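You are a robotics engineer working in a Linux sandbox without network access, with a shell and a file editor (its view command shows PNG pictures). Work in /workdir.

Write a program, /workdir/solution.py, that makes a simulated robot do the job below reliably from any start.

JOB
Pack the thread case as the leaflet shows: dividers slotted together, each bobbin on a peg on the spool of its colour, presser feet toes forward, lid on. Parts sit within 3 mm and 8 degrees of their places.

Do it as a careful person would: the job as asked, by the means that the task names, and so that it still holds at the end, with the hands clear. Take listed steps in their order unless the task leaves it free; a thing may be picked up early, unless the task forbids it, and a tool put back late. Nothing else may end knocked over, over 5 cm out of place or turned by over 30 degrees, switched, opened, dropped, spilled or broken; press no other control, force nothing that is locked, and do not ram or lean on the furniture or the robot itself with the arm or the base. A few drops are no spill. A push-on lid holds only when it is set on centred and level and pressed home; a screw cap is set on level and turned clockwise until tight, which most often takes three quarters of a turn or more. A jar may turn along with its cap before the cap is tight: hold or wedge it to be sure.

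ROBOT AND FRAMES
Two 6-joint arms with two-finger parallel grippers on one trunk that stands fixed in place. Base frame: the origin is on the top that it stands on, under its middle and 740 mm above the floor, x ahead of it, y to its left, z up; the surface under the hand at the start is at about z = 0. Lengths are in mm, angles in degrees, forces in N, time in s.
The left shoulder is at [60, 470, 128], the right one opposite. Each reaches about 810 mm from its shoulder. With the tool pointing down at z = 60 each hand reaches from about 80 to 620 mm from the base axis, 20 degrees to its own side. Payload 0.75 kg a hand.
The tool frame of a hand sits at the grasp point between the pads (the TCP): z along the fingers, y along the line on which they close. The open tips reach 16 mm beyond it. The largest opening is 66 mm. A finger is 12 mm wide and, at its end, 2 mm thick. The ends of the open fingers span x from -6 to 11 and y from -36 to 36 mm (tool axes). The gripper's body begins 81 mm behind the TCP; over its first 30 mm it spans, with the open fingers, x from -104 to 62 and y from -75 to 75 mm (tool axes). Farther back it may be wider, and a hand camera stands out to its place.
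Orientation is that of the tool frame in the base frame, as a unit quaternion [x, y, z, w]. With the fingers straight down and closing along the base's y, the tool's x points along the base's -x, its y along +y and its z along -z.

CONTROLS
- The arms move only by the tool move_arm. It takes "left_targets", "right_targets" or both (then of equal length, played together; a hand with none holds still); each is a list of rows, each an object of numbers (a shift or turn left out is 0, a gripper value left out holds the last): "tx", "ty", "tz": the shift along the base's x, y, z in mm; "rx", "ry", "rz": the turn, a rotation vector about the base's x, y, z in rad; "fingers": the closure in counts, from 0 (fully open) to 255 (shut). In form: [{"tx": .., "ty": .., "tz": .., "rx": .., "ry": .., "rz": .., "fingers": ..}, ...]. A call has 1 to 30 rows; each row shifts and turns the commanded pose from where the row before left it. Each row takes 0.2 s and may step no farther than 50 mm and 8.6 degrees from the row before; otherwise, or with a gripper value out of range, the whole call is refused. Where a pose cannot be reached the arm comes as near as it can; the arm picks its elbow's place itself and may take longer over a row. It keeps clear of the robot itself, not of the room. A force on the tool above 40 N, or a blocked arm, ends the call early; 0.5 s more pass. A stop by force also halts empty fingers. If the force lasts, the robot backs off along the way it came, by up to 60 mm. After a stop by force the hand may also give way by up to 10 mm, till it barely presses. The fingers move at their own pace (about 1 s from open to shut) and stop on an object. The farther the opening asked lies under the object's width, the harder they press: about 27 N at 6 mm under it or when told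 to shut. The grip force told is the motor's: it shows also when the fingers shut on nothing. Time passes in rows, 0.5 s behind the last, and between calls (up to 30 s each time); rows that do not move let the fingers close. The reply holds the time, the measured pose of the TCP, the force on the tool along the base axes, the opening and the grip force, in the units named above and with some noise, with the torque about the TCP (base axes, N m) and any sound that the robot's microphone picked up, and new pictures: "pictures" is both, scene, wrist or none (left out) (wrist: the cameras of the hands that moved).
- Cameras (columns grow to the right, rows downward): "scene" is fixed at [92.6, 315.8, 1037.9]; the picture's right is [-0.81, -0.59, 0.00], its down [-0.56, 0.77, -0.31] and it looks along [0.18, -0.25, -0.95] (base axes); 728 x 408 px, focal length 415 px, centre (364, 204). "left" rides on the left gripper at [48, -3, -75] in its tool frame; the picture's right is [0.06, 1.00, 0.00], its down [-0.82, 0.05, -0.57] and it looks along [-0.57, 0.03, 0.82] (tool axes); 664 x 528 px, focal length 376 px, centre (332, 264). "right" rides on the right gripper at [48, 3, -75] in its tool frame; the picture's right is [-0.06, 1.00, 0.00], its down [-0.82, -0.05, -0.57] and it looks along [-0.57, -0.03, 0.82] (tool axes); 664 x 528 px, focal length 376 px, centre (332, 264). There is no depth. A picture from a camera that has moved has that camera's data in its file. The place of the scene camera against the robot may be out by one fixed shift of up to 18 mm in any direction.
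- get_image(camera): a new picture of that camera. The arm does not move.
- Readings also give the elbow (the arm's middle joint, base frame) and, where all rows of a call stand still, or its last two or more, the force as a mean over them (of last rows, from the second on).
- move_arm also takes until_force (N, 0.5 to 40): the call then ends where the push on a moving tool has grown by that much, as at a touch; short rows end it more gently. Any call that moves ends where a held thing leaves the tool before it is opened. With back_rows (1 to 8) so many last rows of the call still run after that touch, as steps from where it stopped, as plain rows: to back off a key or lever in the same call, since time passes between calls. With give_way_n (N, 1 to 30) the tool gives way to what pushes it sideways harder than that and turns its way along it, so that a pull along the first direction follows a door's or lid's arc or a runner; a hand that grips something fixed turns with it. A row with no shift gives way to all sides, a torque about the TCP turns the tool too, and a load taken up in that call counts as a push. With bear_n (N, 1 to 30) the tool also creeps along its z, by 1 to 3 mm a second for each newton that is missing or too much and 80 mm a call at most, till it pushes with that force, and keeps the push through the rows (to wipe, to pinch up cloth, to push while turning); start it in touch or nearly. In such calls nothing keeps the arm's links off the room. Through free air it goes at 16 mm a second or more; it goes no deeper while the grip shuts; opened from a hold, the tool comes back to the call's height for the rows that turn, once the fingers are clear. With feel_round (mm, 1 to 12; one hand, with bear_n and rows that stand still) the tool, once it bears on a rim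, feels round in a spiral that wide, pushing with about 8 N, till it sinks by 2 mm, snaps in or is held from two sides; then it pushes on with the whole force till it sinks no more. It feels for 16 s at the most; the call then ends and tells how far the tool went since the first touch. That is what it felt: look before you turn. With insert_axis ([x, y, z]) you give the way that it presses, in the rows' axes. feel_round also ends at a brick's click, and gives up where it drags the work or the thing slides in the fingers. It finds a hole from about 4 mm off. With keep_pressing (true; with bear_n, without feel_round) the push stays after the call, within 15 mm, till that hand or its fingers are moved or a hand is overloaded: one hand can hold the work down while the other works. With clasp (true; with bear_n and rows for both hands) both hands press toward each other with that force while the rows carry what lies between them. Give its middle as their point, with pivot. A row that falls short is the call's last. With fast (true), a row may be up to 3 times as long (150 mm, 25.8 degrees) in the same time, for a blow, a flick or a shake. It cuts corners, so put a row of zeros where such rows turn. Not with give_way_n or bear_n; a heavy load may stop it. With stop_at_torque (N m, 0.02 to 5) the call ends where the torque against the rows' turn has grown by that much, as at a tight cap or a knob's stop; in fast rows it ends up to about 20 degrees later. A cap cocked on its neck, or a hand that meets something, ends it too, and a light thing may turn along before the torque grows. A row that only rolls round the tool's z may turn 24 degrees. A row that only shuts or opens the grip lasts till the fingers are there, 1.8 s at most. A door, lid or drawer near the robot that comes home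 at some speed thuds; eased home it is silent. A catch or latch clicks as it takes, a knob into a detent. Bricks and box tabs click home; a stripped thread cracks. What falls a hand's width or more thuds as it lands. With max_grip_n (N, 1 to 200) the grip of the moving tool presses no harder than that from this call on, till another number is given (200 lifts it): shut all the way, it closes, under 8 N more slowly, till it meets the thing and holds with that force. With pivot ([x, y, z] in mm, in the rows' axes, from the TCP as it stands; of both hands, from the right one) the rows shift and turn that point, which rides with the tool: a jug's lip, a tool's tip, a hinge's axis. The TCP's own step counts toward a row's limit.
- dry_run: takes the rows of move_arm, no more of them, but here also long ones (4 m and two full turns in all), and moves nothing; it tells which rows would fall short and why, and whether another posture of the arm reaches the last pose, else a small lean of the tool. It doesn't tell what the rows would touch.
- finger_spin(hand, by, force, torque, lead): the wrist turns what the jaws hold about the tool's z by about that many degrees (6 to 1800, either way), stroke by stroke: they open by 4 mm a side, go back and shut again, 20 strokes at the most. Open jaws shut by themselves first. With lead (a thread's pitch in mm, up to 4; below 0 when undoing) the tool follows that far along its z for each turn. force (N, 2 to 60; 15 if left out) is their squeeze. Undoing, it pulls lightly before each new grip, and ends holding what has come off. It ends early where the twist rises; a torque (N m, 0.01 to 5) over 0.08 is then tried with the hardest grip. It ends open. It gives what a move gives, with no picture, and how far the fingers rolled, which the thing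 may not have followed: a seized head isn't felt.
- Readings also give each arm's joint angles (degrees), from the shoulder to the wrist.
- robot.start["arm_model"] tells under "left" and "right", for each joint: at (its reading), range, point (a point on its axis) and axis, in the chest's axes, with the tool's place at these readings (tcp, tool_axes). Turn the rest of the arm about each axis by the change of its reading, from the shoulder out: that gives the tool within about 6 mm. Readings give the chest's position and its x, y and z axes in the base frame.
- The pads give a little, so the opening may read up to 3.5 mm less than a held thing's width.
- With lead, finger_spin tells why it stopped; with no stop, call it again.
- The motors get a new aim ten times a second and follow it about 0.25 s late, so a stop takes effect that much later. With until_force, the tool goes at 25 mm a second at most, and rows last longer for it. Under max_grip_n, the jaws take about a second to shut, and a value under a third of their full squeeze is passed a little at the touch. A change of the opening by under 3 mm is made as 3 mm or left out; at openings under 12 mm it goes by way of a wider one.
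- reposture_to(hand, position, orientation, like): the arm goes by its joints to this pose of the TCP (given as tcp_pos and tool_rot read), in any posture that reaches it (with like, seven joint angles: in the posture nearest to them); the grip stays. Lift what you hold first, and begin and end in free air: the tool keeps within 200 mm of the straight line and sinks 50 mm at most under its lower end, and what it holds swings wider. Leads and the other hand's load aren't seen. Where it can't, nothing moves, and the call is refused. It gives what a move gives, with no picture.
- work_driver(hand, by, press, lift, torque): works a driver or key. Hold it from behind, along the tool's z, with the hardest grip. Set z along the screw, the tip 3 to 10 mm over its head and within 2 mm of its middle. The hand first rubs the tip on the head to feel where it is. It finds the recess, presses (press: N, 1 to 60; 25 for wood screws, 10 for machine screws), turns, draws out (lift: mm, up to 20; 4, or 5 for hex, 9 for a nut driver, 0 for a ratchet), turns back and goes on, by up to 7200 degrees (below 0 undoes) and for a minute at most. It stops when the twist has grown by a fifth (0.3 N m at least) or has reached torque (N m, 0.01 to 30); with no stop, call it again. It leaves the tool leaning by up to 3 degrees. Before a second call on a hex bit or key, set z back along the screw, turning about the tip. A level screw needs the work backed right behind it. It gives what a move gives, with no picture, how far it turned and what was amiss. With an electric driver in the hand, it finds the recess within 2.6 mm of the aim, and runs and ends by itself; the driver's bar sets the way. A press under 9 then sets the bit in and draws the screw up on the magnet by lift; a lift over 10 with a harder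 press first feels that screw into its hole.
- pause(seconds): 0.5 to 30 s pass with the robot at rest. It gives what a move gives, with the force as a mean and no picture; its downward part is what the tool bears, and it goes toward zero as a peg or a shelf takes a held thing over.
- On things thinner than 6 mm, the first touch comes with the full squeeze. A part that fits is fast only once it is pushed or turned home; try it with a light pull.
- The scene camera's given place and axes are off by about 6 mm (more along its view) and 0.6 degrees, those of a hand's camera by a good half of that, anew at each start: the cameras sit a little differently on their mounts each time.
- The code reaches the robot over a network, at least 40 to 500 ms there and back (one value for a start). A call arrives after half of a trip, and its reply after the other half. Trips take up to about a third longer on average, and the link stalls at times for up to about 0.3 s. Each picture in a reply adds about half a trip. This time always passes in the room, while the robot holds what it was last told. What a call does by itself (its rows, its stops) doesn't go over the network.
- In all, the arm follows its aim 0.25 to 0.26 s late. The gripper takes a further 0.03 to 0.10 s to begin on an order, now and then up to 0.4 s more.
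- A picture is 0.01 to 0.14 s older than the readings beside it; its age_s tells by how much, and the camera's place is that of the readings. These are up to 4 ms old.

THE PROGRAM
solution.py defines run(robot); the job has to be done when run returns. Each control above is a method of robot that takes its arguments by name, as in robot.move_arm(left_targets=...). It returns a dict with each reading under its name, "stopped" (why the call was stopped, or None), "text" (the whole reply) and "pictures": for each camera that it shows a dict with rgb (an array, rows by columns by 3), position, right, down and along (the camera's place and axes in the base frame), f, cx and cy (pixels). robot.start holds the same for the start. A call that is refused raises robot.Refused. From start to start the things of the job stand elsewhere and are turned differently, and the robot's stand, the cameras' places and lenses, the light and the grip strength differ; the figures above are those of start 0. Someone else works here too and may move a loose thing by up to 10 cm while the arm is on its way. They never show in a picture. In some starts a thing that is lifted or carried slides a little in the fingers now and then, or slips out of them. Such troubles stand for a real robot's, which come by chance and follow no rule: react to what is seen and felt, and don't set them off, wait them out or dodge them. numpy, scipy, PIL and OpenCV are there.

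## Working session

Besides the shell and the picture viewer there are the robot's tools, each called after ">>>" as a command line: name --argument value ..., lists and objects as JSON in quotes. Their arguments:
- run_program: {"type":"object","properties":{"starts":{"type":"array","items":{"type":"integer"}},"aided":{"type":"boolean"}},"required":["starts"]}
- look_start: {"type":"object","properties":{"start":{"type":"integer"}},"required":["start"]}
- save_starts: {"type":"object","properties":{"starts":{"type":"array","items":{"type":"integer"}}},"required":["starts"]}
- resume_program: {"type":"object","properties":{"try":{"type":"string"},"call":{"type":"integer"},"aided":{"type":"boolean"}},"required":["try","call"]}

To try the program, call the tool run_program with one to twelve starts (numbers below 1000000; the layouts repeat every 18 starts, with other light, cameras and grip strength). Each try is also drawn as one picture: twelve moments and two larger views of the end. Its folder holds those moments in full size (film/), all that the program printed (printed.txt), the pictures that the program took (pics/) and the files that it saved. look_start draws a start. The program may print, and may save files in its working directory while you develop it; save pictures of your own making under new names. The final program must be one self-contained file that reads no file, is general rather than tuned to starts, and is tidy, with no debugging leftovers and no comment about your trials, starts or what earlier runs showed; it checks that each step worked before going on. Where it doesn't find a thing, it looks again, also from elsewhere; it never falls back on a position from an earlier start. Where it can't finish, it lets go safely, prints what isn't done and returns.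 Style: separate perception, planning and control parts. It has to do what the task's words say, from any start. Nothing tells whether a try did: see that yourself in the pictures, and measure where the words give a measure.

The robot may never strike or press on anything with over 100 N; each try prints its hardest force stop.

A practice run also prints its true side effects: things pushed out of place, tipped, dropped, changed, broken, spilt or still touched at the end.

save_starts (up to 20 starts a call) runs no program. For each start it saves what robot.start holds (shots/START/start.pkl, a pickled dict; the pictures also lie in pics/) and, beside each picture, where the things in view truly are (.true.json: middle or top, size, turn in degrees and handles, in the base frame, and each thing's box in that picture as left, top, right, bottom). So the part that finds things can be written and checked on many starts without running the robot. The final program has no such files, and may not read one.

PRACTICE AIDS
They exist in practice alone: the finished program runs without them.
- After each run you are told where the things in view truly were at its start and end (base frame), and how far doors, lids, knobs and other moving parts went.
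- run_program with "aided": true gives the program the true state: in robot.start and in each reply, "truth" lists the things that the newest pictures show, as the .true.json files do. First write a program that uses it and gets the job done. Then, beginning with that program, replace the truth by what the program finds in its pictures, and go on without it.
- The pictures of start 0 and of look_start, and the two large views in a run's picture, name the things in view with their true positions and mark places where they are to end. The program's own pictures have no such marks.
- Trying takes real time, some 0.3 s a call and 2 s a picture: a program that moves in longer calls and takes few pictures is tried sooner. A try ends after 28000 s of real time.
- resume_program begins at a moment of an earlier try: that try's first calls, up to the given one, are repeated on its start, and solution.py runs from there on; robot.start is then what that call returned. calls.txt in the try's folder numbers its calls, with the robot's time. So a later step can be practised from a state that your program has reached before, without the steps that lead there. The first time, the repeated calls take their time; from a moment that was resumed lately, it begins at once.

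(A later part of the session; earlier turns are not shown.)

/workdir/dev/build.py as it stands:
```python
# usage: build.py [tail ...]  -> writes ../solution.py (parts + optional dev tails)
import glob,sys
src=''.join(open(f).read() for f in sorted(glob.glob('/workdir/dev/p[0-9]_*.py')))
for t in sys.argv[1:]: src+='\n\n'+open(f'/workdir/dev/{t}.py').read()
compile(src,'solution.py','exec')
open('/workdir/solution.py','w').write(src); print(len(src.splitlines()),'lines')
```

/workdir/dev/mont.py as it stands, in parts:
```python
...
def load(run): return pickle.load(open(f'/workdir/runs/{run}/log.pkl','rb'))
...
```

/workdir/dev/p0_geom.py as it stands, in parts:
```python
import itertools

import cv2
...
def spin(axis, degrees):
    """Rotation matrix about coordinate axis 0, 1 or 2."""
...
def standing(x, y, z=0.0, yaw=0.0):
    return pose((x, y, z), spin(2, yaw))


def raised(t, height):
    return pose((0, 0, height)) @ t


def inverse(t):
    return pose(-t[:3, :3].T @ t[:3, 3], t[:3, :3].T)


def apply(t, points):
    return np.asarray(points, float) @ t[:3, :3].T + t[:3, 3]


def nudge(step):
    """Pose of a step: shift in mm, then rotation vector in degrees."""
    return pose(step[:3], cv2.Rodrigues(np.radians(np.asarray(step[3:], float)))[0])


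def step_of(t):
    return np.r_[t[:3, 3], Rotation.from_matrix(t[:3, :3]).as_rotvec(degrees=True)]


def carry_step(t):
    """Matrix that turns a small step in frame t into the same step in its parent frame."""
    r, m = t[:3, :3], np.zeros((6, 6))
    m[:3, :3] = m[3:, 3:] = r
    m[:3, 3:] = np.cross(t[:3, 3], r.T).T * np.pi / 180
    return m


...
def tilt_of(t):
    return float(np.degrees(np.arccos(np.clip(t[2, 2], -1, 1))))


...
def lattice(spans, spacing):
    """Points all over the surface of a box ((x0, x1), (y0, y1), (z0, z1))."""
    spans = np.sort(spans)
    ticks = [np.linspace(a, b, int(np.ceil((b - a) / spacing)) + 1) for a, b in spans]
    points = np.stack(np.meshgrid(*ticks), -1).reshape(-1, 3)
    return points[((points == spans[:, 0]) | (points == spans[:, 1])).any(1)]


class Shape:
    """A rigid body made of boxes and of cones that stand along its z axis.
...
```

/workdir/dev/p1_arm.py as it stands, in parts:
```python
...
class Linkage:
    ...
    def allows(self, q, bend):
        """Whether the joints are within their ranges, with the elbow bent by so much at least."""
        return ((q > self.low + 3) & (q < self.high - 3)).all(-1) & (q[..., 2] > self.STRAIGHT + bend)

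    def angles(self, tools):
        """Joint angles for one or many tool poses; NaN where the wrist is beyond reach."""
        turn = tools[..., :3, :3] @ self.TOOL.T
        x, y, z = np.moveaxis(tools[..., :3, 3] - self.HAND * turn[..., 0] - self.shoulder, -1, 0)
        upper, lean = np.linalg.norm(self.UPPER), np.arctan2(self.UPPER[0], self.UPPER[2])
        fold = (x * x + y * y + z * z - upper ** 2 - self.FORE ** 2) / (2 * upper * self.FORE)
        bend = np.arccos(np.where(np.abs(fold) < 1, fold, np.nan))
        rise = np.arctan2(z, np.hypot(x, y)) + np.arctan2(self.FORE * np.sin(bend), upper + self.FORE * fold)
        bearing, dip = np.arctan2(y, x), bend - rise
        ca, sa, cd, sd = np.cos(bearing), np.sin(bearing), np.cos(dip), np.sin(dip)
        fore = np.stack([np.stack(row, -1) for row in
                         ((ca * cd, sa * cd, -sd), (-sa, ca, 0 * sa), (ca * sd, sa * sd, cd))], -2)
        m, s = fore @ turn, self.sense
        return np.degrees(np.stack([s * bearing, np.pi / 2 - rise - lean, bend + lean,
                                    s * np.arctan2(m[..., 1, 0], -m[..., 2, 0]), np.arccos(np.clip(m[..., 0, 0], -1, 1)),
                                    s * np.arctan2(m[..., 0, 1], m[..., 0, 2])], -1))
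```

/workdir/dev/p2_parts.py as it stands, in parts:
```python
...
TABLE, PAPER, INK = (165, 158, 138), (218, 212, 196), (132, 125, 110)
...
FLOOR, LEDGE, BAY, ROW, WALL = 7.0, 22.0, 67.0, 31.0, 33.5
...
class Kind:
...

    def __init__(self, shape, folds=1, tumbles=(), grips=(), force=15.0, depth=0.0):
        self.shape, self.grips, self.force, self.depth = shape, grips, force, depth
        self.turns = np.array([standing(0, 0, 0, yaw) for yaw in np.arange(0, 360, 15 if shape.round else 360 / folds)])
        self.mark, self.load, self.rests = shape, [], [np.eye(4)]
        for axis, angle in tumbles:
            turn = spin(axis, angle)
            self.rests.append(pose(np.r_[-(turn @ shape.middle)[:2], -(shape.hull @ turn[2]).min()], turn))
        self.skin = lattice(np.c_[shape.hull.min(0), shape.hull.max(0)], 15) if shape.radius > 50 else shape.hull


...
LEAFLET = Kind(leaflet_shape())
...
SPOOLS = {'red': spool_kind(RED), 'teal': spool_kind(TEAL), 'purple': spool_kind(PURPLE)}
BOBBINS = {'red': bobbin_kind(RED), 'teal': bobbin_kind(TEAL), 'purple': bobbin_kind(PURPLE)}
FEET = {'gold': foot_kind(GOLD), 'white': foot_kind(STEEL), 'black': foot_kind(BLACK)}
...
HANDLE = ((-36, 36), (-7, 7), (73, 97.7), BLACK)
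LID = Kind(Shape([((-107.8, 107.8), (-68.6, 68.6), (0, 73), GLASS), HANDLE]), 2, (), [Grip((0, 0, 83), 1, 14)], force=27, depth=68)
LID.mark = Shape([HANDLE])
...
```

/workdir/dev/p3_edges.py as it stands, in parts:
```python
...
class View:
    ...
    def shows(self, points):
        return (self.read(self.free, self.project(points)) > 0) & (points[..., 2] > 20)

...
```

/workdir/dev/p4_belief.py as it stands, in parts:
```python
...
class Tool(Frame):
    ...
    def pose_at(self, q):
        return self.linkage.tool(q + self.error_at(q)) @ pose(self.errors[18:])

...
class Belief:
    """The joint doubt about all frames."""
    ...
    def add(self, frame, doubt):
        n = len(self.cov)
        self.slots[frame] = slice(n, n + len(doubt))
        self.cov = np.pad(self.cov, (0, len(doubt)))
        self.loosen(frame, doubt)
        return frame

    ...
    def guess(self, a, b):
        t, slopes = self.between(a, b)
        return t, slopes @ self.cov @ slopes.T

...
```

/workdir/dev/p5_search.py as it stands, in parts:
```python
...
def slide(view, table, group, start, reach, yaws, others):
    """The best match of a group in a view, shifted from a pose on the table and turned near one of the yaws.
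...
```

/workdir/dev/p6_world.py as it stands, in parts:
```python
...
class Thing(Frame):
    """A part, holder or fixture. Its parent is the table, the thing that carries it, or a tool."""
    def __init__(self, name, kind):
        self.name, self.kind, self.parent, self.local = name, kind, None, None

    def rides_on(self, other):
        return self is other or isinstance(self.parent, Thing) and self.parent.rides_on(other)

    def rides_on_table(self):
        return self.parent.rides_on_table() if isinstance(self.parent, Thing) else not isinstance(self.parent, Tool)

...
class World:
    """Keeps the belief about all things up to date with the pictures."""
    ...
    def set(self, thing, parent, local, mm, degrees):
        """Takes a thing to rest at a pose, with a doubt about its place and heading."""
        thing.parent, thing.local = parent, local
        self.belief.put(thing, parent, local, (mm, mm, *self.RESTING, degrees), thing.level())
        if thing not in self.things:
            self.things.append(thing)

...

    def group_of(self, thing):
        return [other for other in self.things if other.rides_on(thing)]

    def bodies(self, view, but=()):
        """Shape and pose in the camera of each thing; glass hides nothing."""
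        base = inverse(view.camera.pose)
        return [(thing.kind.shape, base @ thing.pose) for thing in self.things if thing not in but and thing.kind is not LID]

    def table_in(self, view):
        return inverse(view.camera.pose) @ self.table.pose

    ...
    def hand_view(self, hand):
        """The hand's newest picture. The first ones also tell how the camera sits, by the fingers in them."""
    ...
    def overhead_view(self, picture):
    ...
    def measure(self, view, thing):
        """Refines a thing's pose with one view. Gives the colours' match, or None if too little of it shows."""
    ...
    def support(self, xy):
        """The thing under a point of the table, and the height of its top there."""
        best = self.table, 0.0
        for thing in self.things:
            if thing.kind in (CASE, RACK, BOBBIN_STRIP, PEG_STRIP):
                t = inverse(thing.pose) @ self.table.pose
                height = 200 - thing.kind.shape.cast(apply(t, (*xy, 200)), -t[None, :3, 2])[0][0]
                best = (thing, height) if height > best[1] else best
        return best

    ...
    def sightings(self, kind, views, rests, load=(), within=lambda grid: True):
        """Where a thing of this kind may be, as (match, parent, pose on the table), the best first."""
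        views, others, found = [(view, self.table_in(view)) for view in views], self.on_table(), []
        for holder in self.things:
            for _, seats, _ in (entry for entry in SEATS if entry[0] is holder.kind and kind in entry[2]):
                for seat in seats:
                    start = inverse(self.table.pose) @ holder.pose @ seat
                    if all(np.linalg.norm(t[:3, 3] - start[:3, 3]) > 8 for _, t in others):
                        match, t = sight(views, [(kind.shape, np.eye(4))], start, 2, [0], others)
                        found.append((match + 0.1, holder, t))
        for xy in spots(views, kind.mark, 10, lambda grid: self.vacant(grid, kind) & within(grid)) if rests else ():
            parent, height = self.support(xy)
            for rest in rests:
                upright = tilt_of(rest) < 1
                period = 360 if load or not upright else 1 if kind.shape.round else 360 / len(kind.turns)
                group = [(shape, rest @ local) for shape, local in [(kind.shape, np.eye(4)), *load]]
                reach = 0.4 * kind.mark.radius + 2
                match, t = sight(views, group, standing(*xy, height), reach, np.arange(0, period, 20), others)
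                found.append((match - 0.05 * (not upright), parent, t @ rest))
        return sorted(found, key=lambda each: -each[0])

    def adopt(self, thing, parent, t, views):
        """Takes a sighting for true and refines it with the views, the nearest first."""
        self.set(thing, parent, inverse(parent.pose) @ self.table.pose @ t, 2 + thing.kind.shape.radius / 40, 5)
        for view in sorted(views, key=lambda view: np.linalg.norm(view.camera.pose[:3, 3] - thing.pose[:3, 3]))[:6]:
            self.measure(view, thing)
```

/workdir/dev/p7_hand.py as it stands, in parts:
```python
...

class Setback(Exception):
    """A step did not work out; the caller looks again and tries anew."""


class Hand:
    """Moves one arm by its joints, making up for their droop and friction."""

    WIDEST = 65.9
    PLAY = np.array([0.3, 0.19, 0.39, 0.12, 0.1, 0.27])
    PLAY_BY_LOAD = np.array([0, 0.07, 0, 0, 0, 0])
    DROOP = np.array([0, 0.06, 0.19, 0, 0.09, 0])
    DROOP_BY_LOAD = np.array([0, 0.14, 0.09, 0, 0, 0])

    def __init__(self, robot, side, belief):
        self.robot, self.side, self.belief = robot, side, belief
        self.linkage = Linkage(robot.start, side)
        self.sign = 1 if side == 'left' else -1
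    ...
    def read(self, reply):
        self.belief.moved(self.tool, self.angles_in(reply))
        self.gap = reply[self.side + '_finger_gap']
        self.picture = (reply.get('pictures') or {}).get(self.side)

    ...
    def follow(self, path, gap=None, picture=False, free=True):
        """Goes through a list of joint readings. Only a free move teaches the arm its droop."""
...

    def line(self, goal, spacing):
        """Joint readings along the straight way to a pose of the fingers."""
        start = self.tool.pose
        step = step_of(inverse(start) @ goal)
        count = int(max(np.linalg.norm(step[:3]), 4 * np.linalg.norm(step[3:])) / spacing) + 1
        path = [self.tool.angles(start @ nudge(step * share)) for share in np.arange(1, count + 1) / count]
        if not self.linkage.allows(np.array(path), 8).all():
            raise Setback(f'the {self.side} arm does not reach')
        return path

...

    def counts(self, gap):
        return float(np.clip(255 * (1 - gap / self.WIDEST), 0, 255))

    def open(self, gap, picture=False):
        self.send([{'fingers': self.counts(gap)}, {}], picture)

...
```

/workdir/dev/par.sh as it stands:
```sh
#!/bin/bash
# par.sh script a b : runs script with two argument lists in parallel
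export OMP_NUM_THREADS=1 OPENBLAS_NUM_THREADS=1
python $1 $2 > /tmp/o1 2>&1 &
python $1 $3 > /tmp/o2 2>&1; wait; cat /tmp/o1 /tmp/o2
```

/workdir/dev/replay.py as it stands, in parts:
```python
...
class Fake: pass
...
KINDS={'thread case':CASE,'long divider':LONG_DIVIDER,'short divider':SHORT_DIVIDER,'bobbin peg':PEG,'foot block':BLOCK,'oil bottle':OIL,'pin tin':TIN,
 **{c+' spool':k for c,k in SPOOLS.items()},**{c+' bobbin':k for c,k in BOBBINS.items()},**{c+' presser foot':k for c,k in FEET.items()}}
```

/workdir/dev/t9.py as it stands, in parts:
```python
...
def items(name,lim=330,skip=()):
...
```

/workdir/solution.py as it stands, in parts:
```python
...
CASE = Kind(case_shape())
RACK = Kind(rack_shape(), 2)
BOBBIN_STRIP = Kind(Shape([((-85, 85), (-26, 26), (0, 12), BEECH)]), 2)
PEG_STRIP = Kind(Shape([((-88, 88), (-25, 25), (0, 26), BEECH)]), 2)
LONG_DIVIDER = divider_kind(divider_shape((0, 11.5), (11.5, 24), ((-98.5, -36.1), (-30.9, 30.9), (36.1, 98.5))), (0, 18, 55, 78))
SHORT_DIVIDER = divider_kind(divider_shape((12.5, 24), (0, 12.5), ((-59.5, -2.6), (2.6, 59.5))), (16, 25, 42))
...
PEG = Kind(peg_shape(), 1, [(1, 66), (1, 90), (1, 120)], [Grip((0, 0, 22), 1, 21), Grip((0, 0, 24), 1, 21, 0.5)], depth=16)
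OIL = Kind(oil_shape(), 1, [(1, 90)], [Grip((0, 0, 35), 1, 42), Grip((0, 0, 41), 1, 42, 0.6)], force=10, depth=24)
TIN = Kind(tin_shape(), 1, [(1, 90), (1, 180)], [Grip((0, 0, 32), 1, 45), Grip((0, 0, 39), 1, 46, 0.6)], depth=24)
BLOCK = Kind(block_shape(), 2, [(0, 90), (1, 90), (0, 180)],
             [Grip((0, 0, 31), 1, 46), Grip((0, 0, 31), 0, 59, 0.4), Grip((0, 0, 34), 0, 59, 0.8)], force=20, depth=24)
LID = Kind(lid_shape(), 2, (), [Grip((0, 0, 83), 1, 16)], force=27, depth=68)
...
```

```bash
cd /workdir/dev; git init -q . 2>/dev/null; git add -A >/dev/null 2>&1; git commit -qm wip 2>/dev/null; mv p7_hand.py p8_hand.py
cat > p7_plan.py <<'E'


# ============================================================================
# Planning: where a hand fits, how to hold a part, and the way there
# ============================================================================

class Setback(Exception):
    """A step did not work out; the caller looks again and tries anew."""


BITE = np.array([0, 0, 11.0])
WIDEST = 65.9
BACK_WALL = Shape([((-900, 900), (183, 260), (0, 900), PAPER)])


def heading(position, yaw, pitch):
    """A tool pose that points down, with the fingers leaning ahead by a pitch."""
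    return pose(position, spin(2, yaw) @ spin(1, 180 - pitch))


@functools.lru_cache(None)
def gripper_points(gap):
    """Points on the fingers' ends, and on the rest of the gripper, in the tool frame."""
    fingers = [lattice(((-4.9 - 0.37 * up, 4.9 + 0.2 * up), (gap / 2, gap / 2 + 1.5 + 0.45 * up), (16 - up, 16 - up)), 4 + up / 8)
               for up in range(0, 44, 4)]
    roots = lattice(((-30, 30), (gap / 2, gap / 2 + 25), (-78, -36)), 14)
    boxes = (((-38, 38), (-75, 75), (-115, -78)), ((-104, -38), (-22, 22), (-125, -81)),
             ((36, 66), (-17, 17), (-105, -70)), ((-40, 40), (-40, 40), (-250, -115)))
    fingers = np.vstack(fingers)
    return (np.vstack([fingers, fingers * (1, -1, 1)]),
            np.vstack([roots, roots * (1, -1, 1)] + [lattice(box, 16) for box in boxes]))


@functools.lru_cache(None)
def grasps_of(grip, flips):
    """The tool poses, in a part's frame, that meet a grip."""
    poses = [heading((0, 0, 0), 90 * (1 - grip.axis) + flip, pitch) for flip in flips for pitch in np.arange(-180, 180, 7.5)]
    return np.array([pose(grip.point) @ t @ pose(-BITE) for t in poses])


class Relief:
    """How high things stand over each millimetre of the table, widened by several margins."""

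    MARGINS = (0.6, 2, 4, 8, 16)
    CORNER, SIZE = np.array([-200, -800]), np.array([1100, 1600])

    def __init__(self, bodies):
        solids = sorted((apply(t, solid) for shape, t in bodies for solid in shape.solids), key=lambda solid: solid[:, 2].max())
        self.maps = np.zeros((len(self.MARGINS), *self.SIZE[::-1]), np.uint16)
        for layer, margin in zip(self.maps, self.MARGINS):
            layer[:] = 5 * margin
            for solid in solids:
                outline = cv2.convexHull(np.round((solid[:, :2] - self.CORNER) * 16).astype(np.int32))
                height = int(10 * (solid[:, 2].max() + 0.6 * margin))
                cv2.fillConvexPoly(layer, outline, height, shift=4)
                cv2.polylines(layer, [outline], True, height, max(int(2 * margin - 1), 1), shift=4)

    def room(self, poses, points):
        """For each pose, how many of the margins the points keep."""
        placed = points.astype(np.float32) @ poses[:, :3, :3].transpose(0, 2, 1).astype(np.float32)
        placed += (poses[:, None, :3, 3] - np.r_[self.CORNER - 0.5, 0]).astype(np.float32)
        x, y = (np.clip(placed[..., i].astype(np.int32), 0, self.SIZE[i] - 1) for i in (0, 1))
        cells, heights = y * self.SIZE[0] + x, 10 * placed[..., 2]
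        kept, left = np.zeros(len(poses), int), np.arange(len(poses))
        for layer in self.maps:
            left = left[(heights[left] > layer.ravel()[cells[left]]).all(1)]
            kept[left] += 1
        return kept


class Place:
    """Where a part is to rest: a pose in a parent, and how deep it sinks in there."""

    def __init__(self, parent, local, depth=0.0):
        self.parent, self.local, self.depth = parent, local, depth

    @property
    def pose(self):
        return self.parent.pose @ self.local


class Hold:
    """A way to take a part to a place: the hand, the grip, and the tool's pose in the part."""

    def __init__(self, cost, hand, grip, grasp, place):
        self.cost, self.hand, self.grip, self.grasp, self.place = cost, hand, grip, grasp, place


class Planner:
    FINGER_COSTS = np.array([np.inf, 3, 1, 0.3, 0, 0])
    BODY_COSTS = np.array([np.inf, np.inf, np.inf, 4, 0.8, 0])
    TRAVEL_HEIGHT, RELAY_COST = 110, 9

    def __init__(self, world):
        self.world = world

    def relief(self, but=None):
        things = [thing for thing in self.world.known() if thing.rides_on_table() and thing is not but]
        return Relief([(thing.kind.shape, thing.pose) for thing in things]
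                      + [(BACK_WALL, thing.pose) for thing in things if thing.kind is LEAFLET])

    @staticmethod
    def strain(hand, tools, bend=15):
        """How awkward each tool pose is for an arm; infinite where it cannot be reached."""
        q = hand.tool.angles(tools)
        lean = np.degrees(np.arccos(np.clip(-tools[..., 2, 2], -1, 1)))
        excess = np.stack([lean / 30, (61 - q[..., 2]) / 18, (q[..., 2] - 150) / 10, (np.abs(q[..., 3]) - 60) / 60,
                           (35 - q[..., 4]) / 15, (q[..., 4] - 110) / 10, (np.abs(q[..., 5]) - 145) / 15])
        return np.where(hand.linkage.allows(q, bend) & (lean < 72), (np.maximum(excess, 0) ** 2).sum(0), np.inf)

    def stances(self, hand, relief, tools, gap, rise):
        """The cost of coming straight down on each tool pose; without a relief, for the arm alone."""
        cost = np.full(tools.shape[:-2], np.inf)
        down = tools[..., 2, 2] < -0.3
        cost[down] = np.maximum(self.strain(hand, tools[down]), 0.7 * self.strain(hand, raised(tools[down], rise), 10))
        if relief is not None:
            for points, costs in zip(gripper_points(round(min(gap, WIDEST))), (self.FINGER_COSTS, self.BODY_COSTS)):
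                usable = np.isfinite(cost)
                cost[usable] += costs[relief.room(tools[usable], points)]
        return cost

    def options(self, kind, t, hands, relief, spread, rise):
        """For a part at a pose: the costs of all grasps (by the part's turn and the grasp) for each hand and grip."""
        flips = (0,) if kind.shape.round else (0, 180)
        return {(hand, grip): self.stances(hand, relief, t @ kind.turns[:, None] @ grasps_of(grip, flips), grip.width + spread, rise)
                for hand in hands for grip in kind.grips}

    @staticmethod
    def join(kind, takes, leaves, place):
        """The cheapest hold that is among the options at both ends."""
        totals = {key: takes[key].min(0) + leaves[key].min(0) + key[1].cost for key in takes}
        hand, grip = key = min(totals, key=lambda key: totals[key].min())
        best = totals[key].argmin()
        grasp = grasps_of(grip, (0,) if kind.shape.round else (0, 180))[best]
        return Hold(totals[key][best], hand, grip, kind.turns[takes[key][:, best].argmin()] @ grasp, place)

    def direct(self, thing, place, hands):
        kind, relief = thing.kind, self.relief(thing)
        takes = self.options(kind, thing.pose, hands, relief, kind.spread, 30)
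        return self.join(kind, takes, self.options(kind, place.pose, hands, relief, 5, place.depth + 25), place)

    def free_spots(self, relief, radius):
        """Bare spots of the table between the arms, those that both reach best first."""
        bare = (relief.maps[0, ::10, ::10] < 10).astype(np.uint8)
        room = 10 * cv2.distanceTransform(bare, cv2.DIST_L2, 5)[::3, ::3]
        spots = np.stack(np.meshgrid(*(np.arange(0, size, 30) for size in Relief.SIZE)), -1) + Relief.CORNER
        x, y = np.moveaxis(spots, -1, 0)
        merit = np.minimum(room - radius, 45) * 3 - np.hypot(x - 60, np.abs(y) + 470)
        usable = (room > radius + 14) & (x > 40) & (x < 520) & (np.abs(y) < 340)
        return spots[usable][np.argsort(-merit[usable])]

    def stopovers(self, thing, relief):
        """Places on the table where a part may be set down on its way."""
        kind, spots = thing.kind, []
        for spot in self.free_spots(relief, np.linalg.norm(kind.shape.hull[:, :2], axis=1).max()):
            if all(np.linalg.norm(spot - other) > 55 for other in spots):
                spots.append(spot)
        lying = tilt_of(thing.pose) > 30
        poses = [standing(*spot, 0, yaw) @ rest for spot in spots[:14] for rest in kind.rests[:1 + 3 * lying]
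                 for yaw in ([0] if kind.shape.round and tilt_of(rest) < 1 else range(0, 360, 30))]
        return [Place(self.world.table, t) for t in poses]

    def transfer(self, thing, place):
        """The hold that takes a part to its place or, if there is no good one, to a stopover."""
        hands, kind, relief = self.world.hands, thing.kind, self.relief(thing)
        takes = self.options(kind, thing.pose, hands, relief, kind.spread, 30)
        leaves = self.options(kind, place.pose, hands, relief, 5, place.depth + 25)
        best = self.join(kind, takes, leaves, place)
        if best.cost < self.RELAY_COST + 3:
            return best

        def via(stop, among):
            there = self.options(kind, stop.pose, hands, among, kind.spread, 30)
            first = self.join(kind, takes, there, stop)
            first.cost += self.join(kind, there, leaves, place).cost + self.RELAY_COST
            return first

        rough = sorted((via(stop, None) for stop in self.stopovers(thing, relief)), key=lambda hold: hold.cost)
        best = min([best] + [via(hold.place, relief) for hold in rough[:12]], key=lambda hold: hold.cost)
        if not np.isfinite(best.cost):
            raise Setback(f'no way to take the {thing.name} to its place')
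        return best

    def turn_at(self, hand, place, relief=None):
        """The cost of setting the held part down at a place, and its best turn there."""
        kind = hand.held.kind
        tools = place.pose @ kind.turns @ inverse(hand.held.local)
        costs = self.stances(hand, relief or self.relief(), tools, hand.gap + 5, place.depth + 25)
        costs = costs + np.nan_to_num(np.abs(hand.tool.angles(tools) - hand.tool.q)[:, 5]) / 500
        return costs.min(), kind.turns[costs.argmin()]

    def vantage(self, hand, point, distance, wish=lambda tools: 0):
        """A tool pose from which the camera sees a point clear of the fingers."""
        ahead = hand.camera.local[:3, 3] + distance * np.array([-np.sin(0.3), 0, np.cos(0.3)])
        tools = np.array([heading(point, yaw, pitch) @ pose(-ahead) for yaw in range(0, 360, 15) for pitch in range(-15, 60, 15)])
        costs = self.stances(hand, self.relief(), tools, WIDEST, 0) + wish(tools)
        costs = costs + np.nan_to_num(np.abs(hand.tool.angles(tools) - hand.tool.q).max(1)) / 150
        if not np.isfinite(costs.min()):
            raise Setback(f'the {hand.side} hand has no view of that spot')
        return tools[costs.argmin()]

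    def route(self, hand, goal, gap):
        """Joint readings for the way up, across and down to a tool pose."""
        relief, start = self.relief(), hand.tool.pose
        points = [cloud for width in {gap, hand.gap} for cloud in gripper_points(round(width))]
        points = np.vstack(points + ([apply(hand.held.local, hand.held.kind.skin)] if hand.held else []))
        lowest = [apply(t, points)[:, 2].min() for t in (start, goal)]
        near = np.linalg.norm(apply(start, points) - apply(goal, points), axis=1).max() < 110
        for level in [0] * int(near) + list(self.TRAVEL_HEIGHT + np.array([0, 25, 60, 110, 170])):
            ends = [hand.linkage.pulled_in(raised(t, level - low)) if low < level else t for t, low in zip((start, goal), lowest)]
            a, b = (hand.tool.angles(t) for t in ends)
            if hand.linkage.allows(np.array([a, b]), 6).all():
                across = np.array([hand.tool.pose_at(q) for q in np.linspace(a, b, int(np.abs(a - b).max() / 2) + 3)])
                room = relief.room(across, points)
                if room.min() >= min(4, room[0], room[-1]) and room[1:].min() >= 2:
                    return (hand.line(start, ends[0], 40) if lowest[0] < level else []) + [b] + \
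                        (hand.line(ends[1], goal, 30) if lowest[1] < level else [])
        raise Setback(f'no clear way for the {hand.side} hand')
E
python - <<'E'
s=open('p0_geom.py').read()
s=s.replace("import itertools\n","import functools\nimport itertools\n")
open('p0_geom.py','w').write(s)
s=open('p1_arm.py').read()
s=s.replace('''    def angles(self, tools):''','''    def pulled_in(self, tool):
        """The tool pose, drawn toward the shoulder as far as is needed to reach it."""
        x, y, z = tool[:3, 3] - self.HAND * tool[:3, 2] - self.shoulder
        share = min(np.sqrt(max(585 ** 2 - z * z, 0)) / np.hypot(x, y), 1)
        return pose((x * (share - 1), y * (share - 1), 0)) @ tool

    def angles(self, tools):''')
open('p1_arm.py','w').write(s)
s=open('p2_parts.py').read()
s=s.replace("force=15.0, depth=0.0):\n        self.shape, self.grips, self.force, self.depth = shape, grips, force, depth","force=15.0, depth=0.0, spread=12.0):\n        self.shape, self.grips, self.force, self.depth, self.spread = shape, grips, force, depth, spread")
s=s.replace("force=27, depth=68)","force=27, depth=7.5)")
open('p2_parts.py','w').write(s)
s=open('p8_hand.py').read()
a=s.index('class Setback'); b=s.index('class Hand')
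s=s[:a]+s[b:]
s=s.replace("    WIDEST = 65.9\n","").replace("self.WIDEST","WIDEST")
a=s.index('    def line(self'); b=s.index('    def counts')
s=s[:a]+'''    def line(self, start, goal, spacing):
        """Joint readings along the straight way between two poses of the fingers."""
        step = step_of(inverse(start) @ goal)
        count = int(max(np.linalg.norm(step[:3]), 4 * np.linalg.norm(step[3:])) / spacing) + 1
        path = [self.tool.angles(start @ nudge(step * share)) for share in np.arange(1, count + 1) / count]
        if not self.linkage.allows(np.array(path), 6).all():
            raise Setback(f'the {self.side} arm does not reach')
        return path

    def glide(self, goal, spacing=12, **options):
        self.follow(self.line(self.tool.pose, goal, spacing), **options)

    def settle(self, goal, points, within):
        """Small moves till some points of the tool are where the goal has them. A nearly right wrist is left alone."""
        for _ in range(5):
            now = self.tool.pose
            miss = apply(goal, points) - apply(now, points)
            if np.linalg.norm(miss * (1, 1, 0.4), axis=1).max() < within:
                return
            turn = step_of(pose(rotation=goal[:3, :3] @ now[:3, :3].T))[3:]
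            if np.linalg.norm(turn[:2]) > 0.9:
                self.glide(goal)
                continue
            slopes = (carry_step(pose(now[:3, 3] - apply(now, points.mean(0)))) @ self.linkage.slopes(self.tool.q))[[0, 1, 2, 5]]
            step = np.linalg.solve(slopes[:, [0, 1, 2, 5]], np.r_[miss.mean(0), turn[2]])
            self.follow([self.tool.q + np.insert(step, 3, (0, 0))])

'''+s[b:]
open('p8_hand.py','w').write(s)
s=open('p6_world.py').read()
s=s.replace("self.name, self.kind, self.parent, self.local = name, kind, None, None","self.name, self.kind, self.parent, self.local, self.lost = name, kind, None, None, True")
s=s.replace('''    def group_of(self, thing):''','''    def known(self):
        lost = [thing for thing in self.things if thing.lost]
        return [thing for thing in self.things if not any(thing.rides_on(other) for other in lost)]

    def group_of(self, thing):''')
s=s.replace("thing.parent, thing.local = parent, local\n","thing.parent, thing.local, thing.lost = parent, local, False\n")
s=s.replace("for thing in self.things if thing not in but","for thing in self.known() if thing not in but")
s=s.replace("        for thing in self.things:\n","        for thing in self.known():\n").replace("for holder in self.things:","for holder in self.known():")
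open('p6_world.py','w').write(s)
E
cat > t12.py <<'E'
# plan all transfers on truth layouts
from replay import *
import json
for n in [int(a) for a in sys.argv[1:]]:
    st=pickle.load(open(f'../shots/{n}/start.pkl','rb')); r=Fake(); r.start=st; B=Belief(); H=[Hand(r,s,B) for s in ('left','right')]; W=World(B,H); P=Planner(W)
    tr=json.load(open(f'../shots/{n}/pics/000_scene.true.json')); tr=tr if isinstance(tr,list) else tr['things']
    T={}
    for t in tr:
        k=KINDS[t['name']]; th=Thing(t['name'],k); p=standing(*t['centre'][:2],t['foot_top_z'][0],t['yaw'])
        if t['tilt']: p=standing(*t['centre'][:2],0,t['yaw'])@k.rests[2]
        W.set(th,W.table,p,1,1); T.setdefault(t['name'],[]).append(th)
    case=T['thread case'][0]; out=[]; t0=time.time()
    def do(name,parent,local,i=0):
        if name not in T: return
        th=T[name][i]; pl=Place(parent,local,th.kind.depth); s=''
        for k in range(3):
            try: h=P.transfer(th,pl)
            except Setback: s+='NONE'; break
            tool=th.pose@h.grasp; s+='%s%.0f/%d'%(h.hand.side[0],h.cost,np.degrees(np.arccos(-tool[2,2])))
            if h.place is pl: break
            W.set(th,W.table,h.place.local,1,1); s+='>'
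        W.set(th,parent,local,1,1); out.append(''.join(w[0] for w in name.split())+':'+s); return th
    do('long divider',case,standing(0,0,7))
    for i,x in enumerate((-WALL,WALL)): do('short divider',case,standing(x,0,7,90),i)
    sp=[do(c+' spool',case,standing(x,ROW,7)) for c,x in zip(SPOOLS,(-67,0,67))]
    pg=[do('bobbin peg',s,standing(0,0,41.9),i) for i,s in enumerate(sp) if i<len(T['bobbin peg'])]
    for c,p in zip(BOBBINS,pg): do(c+' bobbin',p,standing(0,0,24.3))
    b=do('foot block',case,standing(0,-28.5,7))
    for c,x in zip(FEET,(-19,0,19)): do(c+' presser foot',b,standing(x,0,28.3))
    print(n,*out,'t%.0f'%(time.time()-t0),flush=True)
E
./par.sh t12.py "0 1 2 3 4 5 6 7 8" "9 10 11 12 13 14 15 16 17"
```

```text
0 ld:l0/0 sd:l1/0 sd:l1/0 rs:l0/0 ts:l0/0 ps:l1/15 bp:l1/0 bp:r3/15 bp:l2/15 rb:l0/0 tb:l0/7 pb:l1/22 fb:r2/14 gpf:r1/15 wpf:r1/14 t1
1 ld:l0/0 sd:l1/0 sd:l1/0 rs:l0/0 ts:l0/0 ps:l0/0 bp:l1/0 bp:r1/0 bp:l1/7 rb:l0/0 tb:l0/0 pb:l0/0 fb:r1/0 gpf:r0/0 wpf:r0/0 t1
2 ld:l0/0 sd:l1/0 sd:l1/7 rs:l0/0 ts:l0/7 ps:r0/14 bp:r2/15 bp:r1/7 bp:l3/22 rb:l0/0 tb:l0/7 pb:l2/22 fb:r1/0 gpf:r0/0 wpf:r0/7 t1
3 ld:l0/0 sd:l1/7 sd:l1/0 rs:l0/14 ts:l0/0 ps:l0/0 bp:l2/15 bp:l2/15 bp:l1/0 rb:l1/14 tb:l0/0 pb:l0/0 fb:r8/15 gpf:r1/14 wpf:l0/7 t1
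4 ld:l0/0 sd:l1/0 sd:l1/0 rs:l0/0 ts:r0/0 ps:l0/0 bp:r1/0 bp:r1/7 bp:r1/7 rb:l0/0 tb:l0/0 pb:l0/0 fb:r1/0 gpf:r0/0 wpf:r0/0 t1
5 ld:l0/0 sd:l1/0 sd:l1/0 rs:l0/7 ts:l0/0 ps:l0/0 bp:l7/30 bp:l1/0 bp:l3/22 rb:l0/7 tb:l0/0 pb:l0/0 fb:l9/22 gpf:r1/14 wpf:r2/14 t1
6 ld:l0/7 sd:l1/0 sd:l1/7 rs:l1/15 ts:l0/7 ps:r0/0 bp:l2/7 bp:r1/7 bp:r1/0 rb:l0/0 tb:l1/7 pb:l1/22 fb:r1/0 gpf:r0/0 wpf:l0/0 t1
7 ld:l0/0 sd:l1/0 sd:l1/0 rs:l0/7 ts:l0/0 ps:l0/0 bp:r1/7 bp:l2/7 bp:l1/0 rb:l1/7 tb:l0/0 pb:l0/0 fb:r3/7 gpf:r1/15 wpf:r1/14 t1
8 ld:l0/0 sd:l1/0 sd:l1/7 rs:l0/0 ts:r0/0 ps:l1/15 bp:l1/0 bp:r1/0 bp:r1/0 rb:l0/0 tb:l0/7 pb:l2/22 fb:r3/22 gpf:r0/0 wpf:r0/7 t1
9 ld:l0/0 sd:l1/0 sd:l1/0 rs:l0/0 ts:l0/0 ps:l0/14 bp:r4/29 bp:l1/0 bp:l2/15 rb:l0/0 tb:l0/0 pb:l2/15 fb:r2/14 gpf:l0/0 wpf:l0/0 t1
10 ld:l0/0 sd:l1/0 sd:l1/0 rs:l0/7 ts:l0/0 ps:l0/0 bp:l5/29 bp:l1/7 bp:l1/0 rb:l1/7 tb:l0/0 pb:l0/0 fb:r1/0 wpf:r0/0 bpf:r0/0 t1
11 ld:l4/30 sd:l1/15 sd:l2/14 rs:l0/7 ts:r0/0 ps:r0/14 bp:l1/7 bp:r1/7 bp:l3/22 rb:l1/15 tb:l1/15 pb:l2/22 fb:r1/0 gpf:r1/14 wpf:r0/0 t1
12 ld:l1/15 sd:l1/7 sd:l10/7>r1/0 rs:l0/7 ts:r0/7 ps:l3/29 bp:r2/15 bp:l3/22 rb:l0/7 tb:l1/22 fb:r1/0 wpf:r0/0 bpf:r0/0 t2
13 ld:l0/0 sd:l1/0 sd:l1/0 rs:l0/0 ts:l0/0 ps:l0/7 bp:l8/22 bp:r2/15 bp:r2/15 rb:l0/0 tb:l0/0 pb:l0/0 fb:r1/0 gpf:r0/0 wpf:r0/0 t1
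14 ld:l0/0 sd:l1/0 sd:l1/0 rs:l0/0 ts:l0/0 ps:l0/0 bp:l1/0 bp:l7/29 bp:l1/0 rb:l0/0 tb:l0/0 pb:l0/0 fb:r1/0 gpf:r1/22 wpf:r0/0 t1
15 ld:l1/14 sd:l1/7 sd:l4/29 rs:l0/7 ts:l1/22 ps:l3/29 bp:r2/15 bp:l3/22 bp:r1/0 rb:l1/7 tb:l2/22 pb:r3/29 fb:r1/0 gpf:r0/0 wpf:r0/0 t1
16 ld:l0/0 sd:l1/0 sd:l1/0 rs:l0/0 ts:l0/0 ps:l0/0 bp:l1/0 bp:r3/22 bp:r2/7 rb:l0/0 tb:l0/0 pb:l0/7 fb:r2/22 gpf:r1/22 wpf:r1/14 t1
17 ld:l0/0 sd:l1/0 sd:l1/0 rs:l0/7 ts:l0/0 ps:l0/0 bp:l1/7 bp:r1/0 bp:l1/0 rb:l1/7 tb:l0/0 pb:l0/0 fb:r3/15 gpf:r0/0 wpf:r1/0 t1
```

```bash
cd /workdir/dev; cat > p9_job.py <<'E'


# ============================================================================
# The job
# ============================================================================

class Job:
    """Finds the kit, then packs it step by step as the leaflet shows."""

    ATTEMPTS = 7

    def __init__(self, robot):
        self.robot, belief = robot, Belief()
        self.hands = [Hand(robot, side, belief) for side in ('left', 'right')]
        self.world = World(belief, self.hands)
        self.planner, self.parked, self.places = Planner(self.world), set(), {}
        self.case, self.lid = Thing('case', CASE), Thing('lid', LID)
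        self.block = Thing('foot block', BLOCK)
        self.cans = [Thing('oil bottle', OIL), Thing('pin tin', TIN)]
        self.dividers = [Thing('long divider', LONG_DIVIDER)] + [Thing('short divider', SHORT_DIVIDER) for _ in range(2)]
        self.pegs = [Thing('peg', PEG) for _ in range(3)]
        self.spools, self.bobbins, self.feet = ([Thing(f'{colour} {name}', kind) for colour, kind in kinds.items()]
                                                for name, kinds in (('spool', SPOOLS), ('bobbin', BOBBINS), ('foot', FEET)))
        self.holders = [Thing('rack', RACK), Thing('peg strip', PEG_STRIP), Thing('bobbin strip', BOBBIN_STRIP)]

    # -- moving about ---------------------------------------------------------

    def park(self, hand):
        if hand not in self.parked:
            hand.follow(self.planner.route(hand, heading((250, 560 * hand.sign, 280), 25 * hand.sign, 0), hand.gap))
            self.parked.add(hand)

    def look(self, hand, goal, gap=None):
        """Takes one hand to a pose, with the other out of its way, and gives the view from there."""
        self.park(self.hands[hand is self.hands[0]])
        self.parked.discard(hand)
        hand.follow(self.planner.route(hand, goal, gap or hand.gap), None if hand.held else gap, picture=True)
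        return self.world.hand_view(hand)

    def look_at(self, hand, point, distance, wish=lambda tools: 0):
        return self.look(hand, self.planner.vantage(hand, point, distance, wish), None if hand.held else WIDEST)

    # -- finding things -------------------------------------------------------

    def overhead(self):
        for hand in self.hands:
            self.park(hand)
        return self.world.overhead_view(self.robot.get_image(camera='scene')['pictures']['scene'])

    def sweep(self, hand):
        """Views of the hand's half of the table."""
        poses = [heading((x, 235 * hand.sign, 327), 0, pitch) for x, pitch in ((440, 12), (380, 0), (220, 0), (60, 0))]
        return [self.world.kept(self.look(hand, goal, WIDEST)) for goal in poses]

    def study_case(self, hand):
        """Views of the case from three sides; they also teach the hand's own errors."""
        views = []
        for distance, way in ((340, (0, hand.sign, 0)), (300, (1, 0, 0)), (280, (0, -hand.sign, 0))):
            way = self.case.pose[:3, :3] @ way
            view = self.look_at(hand, self.case.pose[:3, 3], distance, lambda tools: 3 * tools[:, :3, 0] @ way)
            self.world.measure(view, self.case)
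            views.append(self.world.kept(view))
        return views

    def survey(self):
        world, views = self.world, [self.overhead()]
        world.find_leaflet(views[0])
        if not world.find(self.case, views):
            views += [view for hand in self.hands for view in self.sweep(hand)]
            if not world.find(self.case, views):
                raise Setback('the case is not to be seen')
        for hand in self.hands:
            views += self.study_case(hand) + self.sweep(hand)
        self.park(self.hands[1])
        world.take_stock(views, self.case, [*self.spools, self.block, *self.cans, *self.holders, self.lid, *self.dividers,
                                            *self.bobbins, *self.pegs, *self.feet])


def run(robot):
    Job(robot).survey()
E
python - <<'E'
s=open('p6_world.py').read()
a=s.index('    def adopt(')
s=s[:a]+'''    def adopt(self, thing, parent, t, views):
        """Takes a sighting for true and refines it with the views, the nearest first."""
        views = sorted(views, key=lambda view: np.linalg.norm(view.camera.pose[:3, 3] - t[:3, 3]))
        unsure = min(np.sqrt(np.trace(self.belief.guess(view.camera, self.table)[1][:3, :3])) for view in views) > 12
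        self.set(thing, parent, inverse(parent.pose) @ self.table.pose @ t, 20 if unsure else 2 + thing.kind.shape.radius / 40, 4)
        for view in views[:7]:
            self.measure(view, thing)

    def find(self, thing, views):
        found = self.sightings(thing.kind, views, thing.kind.rests[:1], thing.kind.load)
        if found and found[0][0] > 0.5:
            self.adopt(thing, *found[0][1:], views)
            return True

    def find_leaflet(self, view):
        table = self.table_in(view)
        t = slide(view, table, [(LEAFLET.shape, np.eye(4))], standing(560, 0, 0, -90), 200, [0], ())[2]
        self.leaflet = Thing('leaflet', LEAFLET)
        self.set(self.leaflet, self.table, t, 20, 3)
        self.measure(view, self.leaflet)

    def take_stock(self, views, case, things):
        pass
'''
open('p6_world.py','w').write(s)
s=open('p7_plan.py').read()
s=s.replace('''            a, b = (hand.tool.angles(t) for t in ends)
            if hand.linkage.allows(np.array([a, b]), 6).all():''','''            a, b = hand.tool.angles(ends[0]) if lowest[0] < level else hand.tool.q, hand.tool.angles(ends[1])
            if hand.linkage.allows(b, 6) and np.isfinite(a).all():''')
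open('p7_plan.py','w').write(s)
s=open('p8_hand.py').read()
s=s.replace("        if not self.linkage.allows(np.array(path), 6).all():","        if not self.linkage.allows(np.array(path), 3).all():")
open('p8_hand.py','w').write(s)
E
cat > x_rec.py <<'E'
# ---- development only: records every reply, so that a try can be replayed offline
import pickle as _pk, traceback as _tb, time as _time
class _Rec:
    def __init__(s,robot): s.r=robot; s.start=robot.start; s.Refused=robot.Refused; s.f=open('rec.pkl','wb'); s.n=0; s.put('start',{},robot.start)
    def put(s,name,kw,rep):
        d=dict(rep); d['pictures']={k:{**p,'rgb':cv2.imencode('.png',np.ascontiguousarray(p['rgb']),[cv2.IMWRITE_PNG_COMPRESSION,1])[1]} for k,p in (rep.get('pictures') or {}).items()}
        _pk.dump((name,kw,d),s.f); s.f.flush(); s.last=rep
    def __getattr__(s,name):
        f=getattr(s.r,name)
        def call(**kw):
            rep=f(**kw); s.n+=1; s.put(name,kw,rep); return rep
        return call
_run=run
def run(robot):
    global REC
    REC=_Rec(robot)
    try: _run(REC)
    except Exception: print(_tb.format_exc()[-900:])
    print('calls',REC.n,'cpu %.0f'%_time.process_time())
E
python build.py x_rec
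```

```text
1548 lines
```

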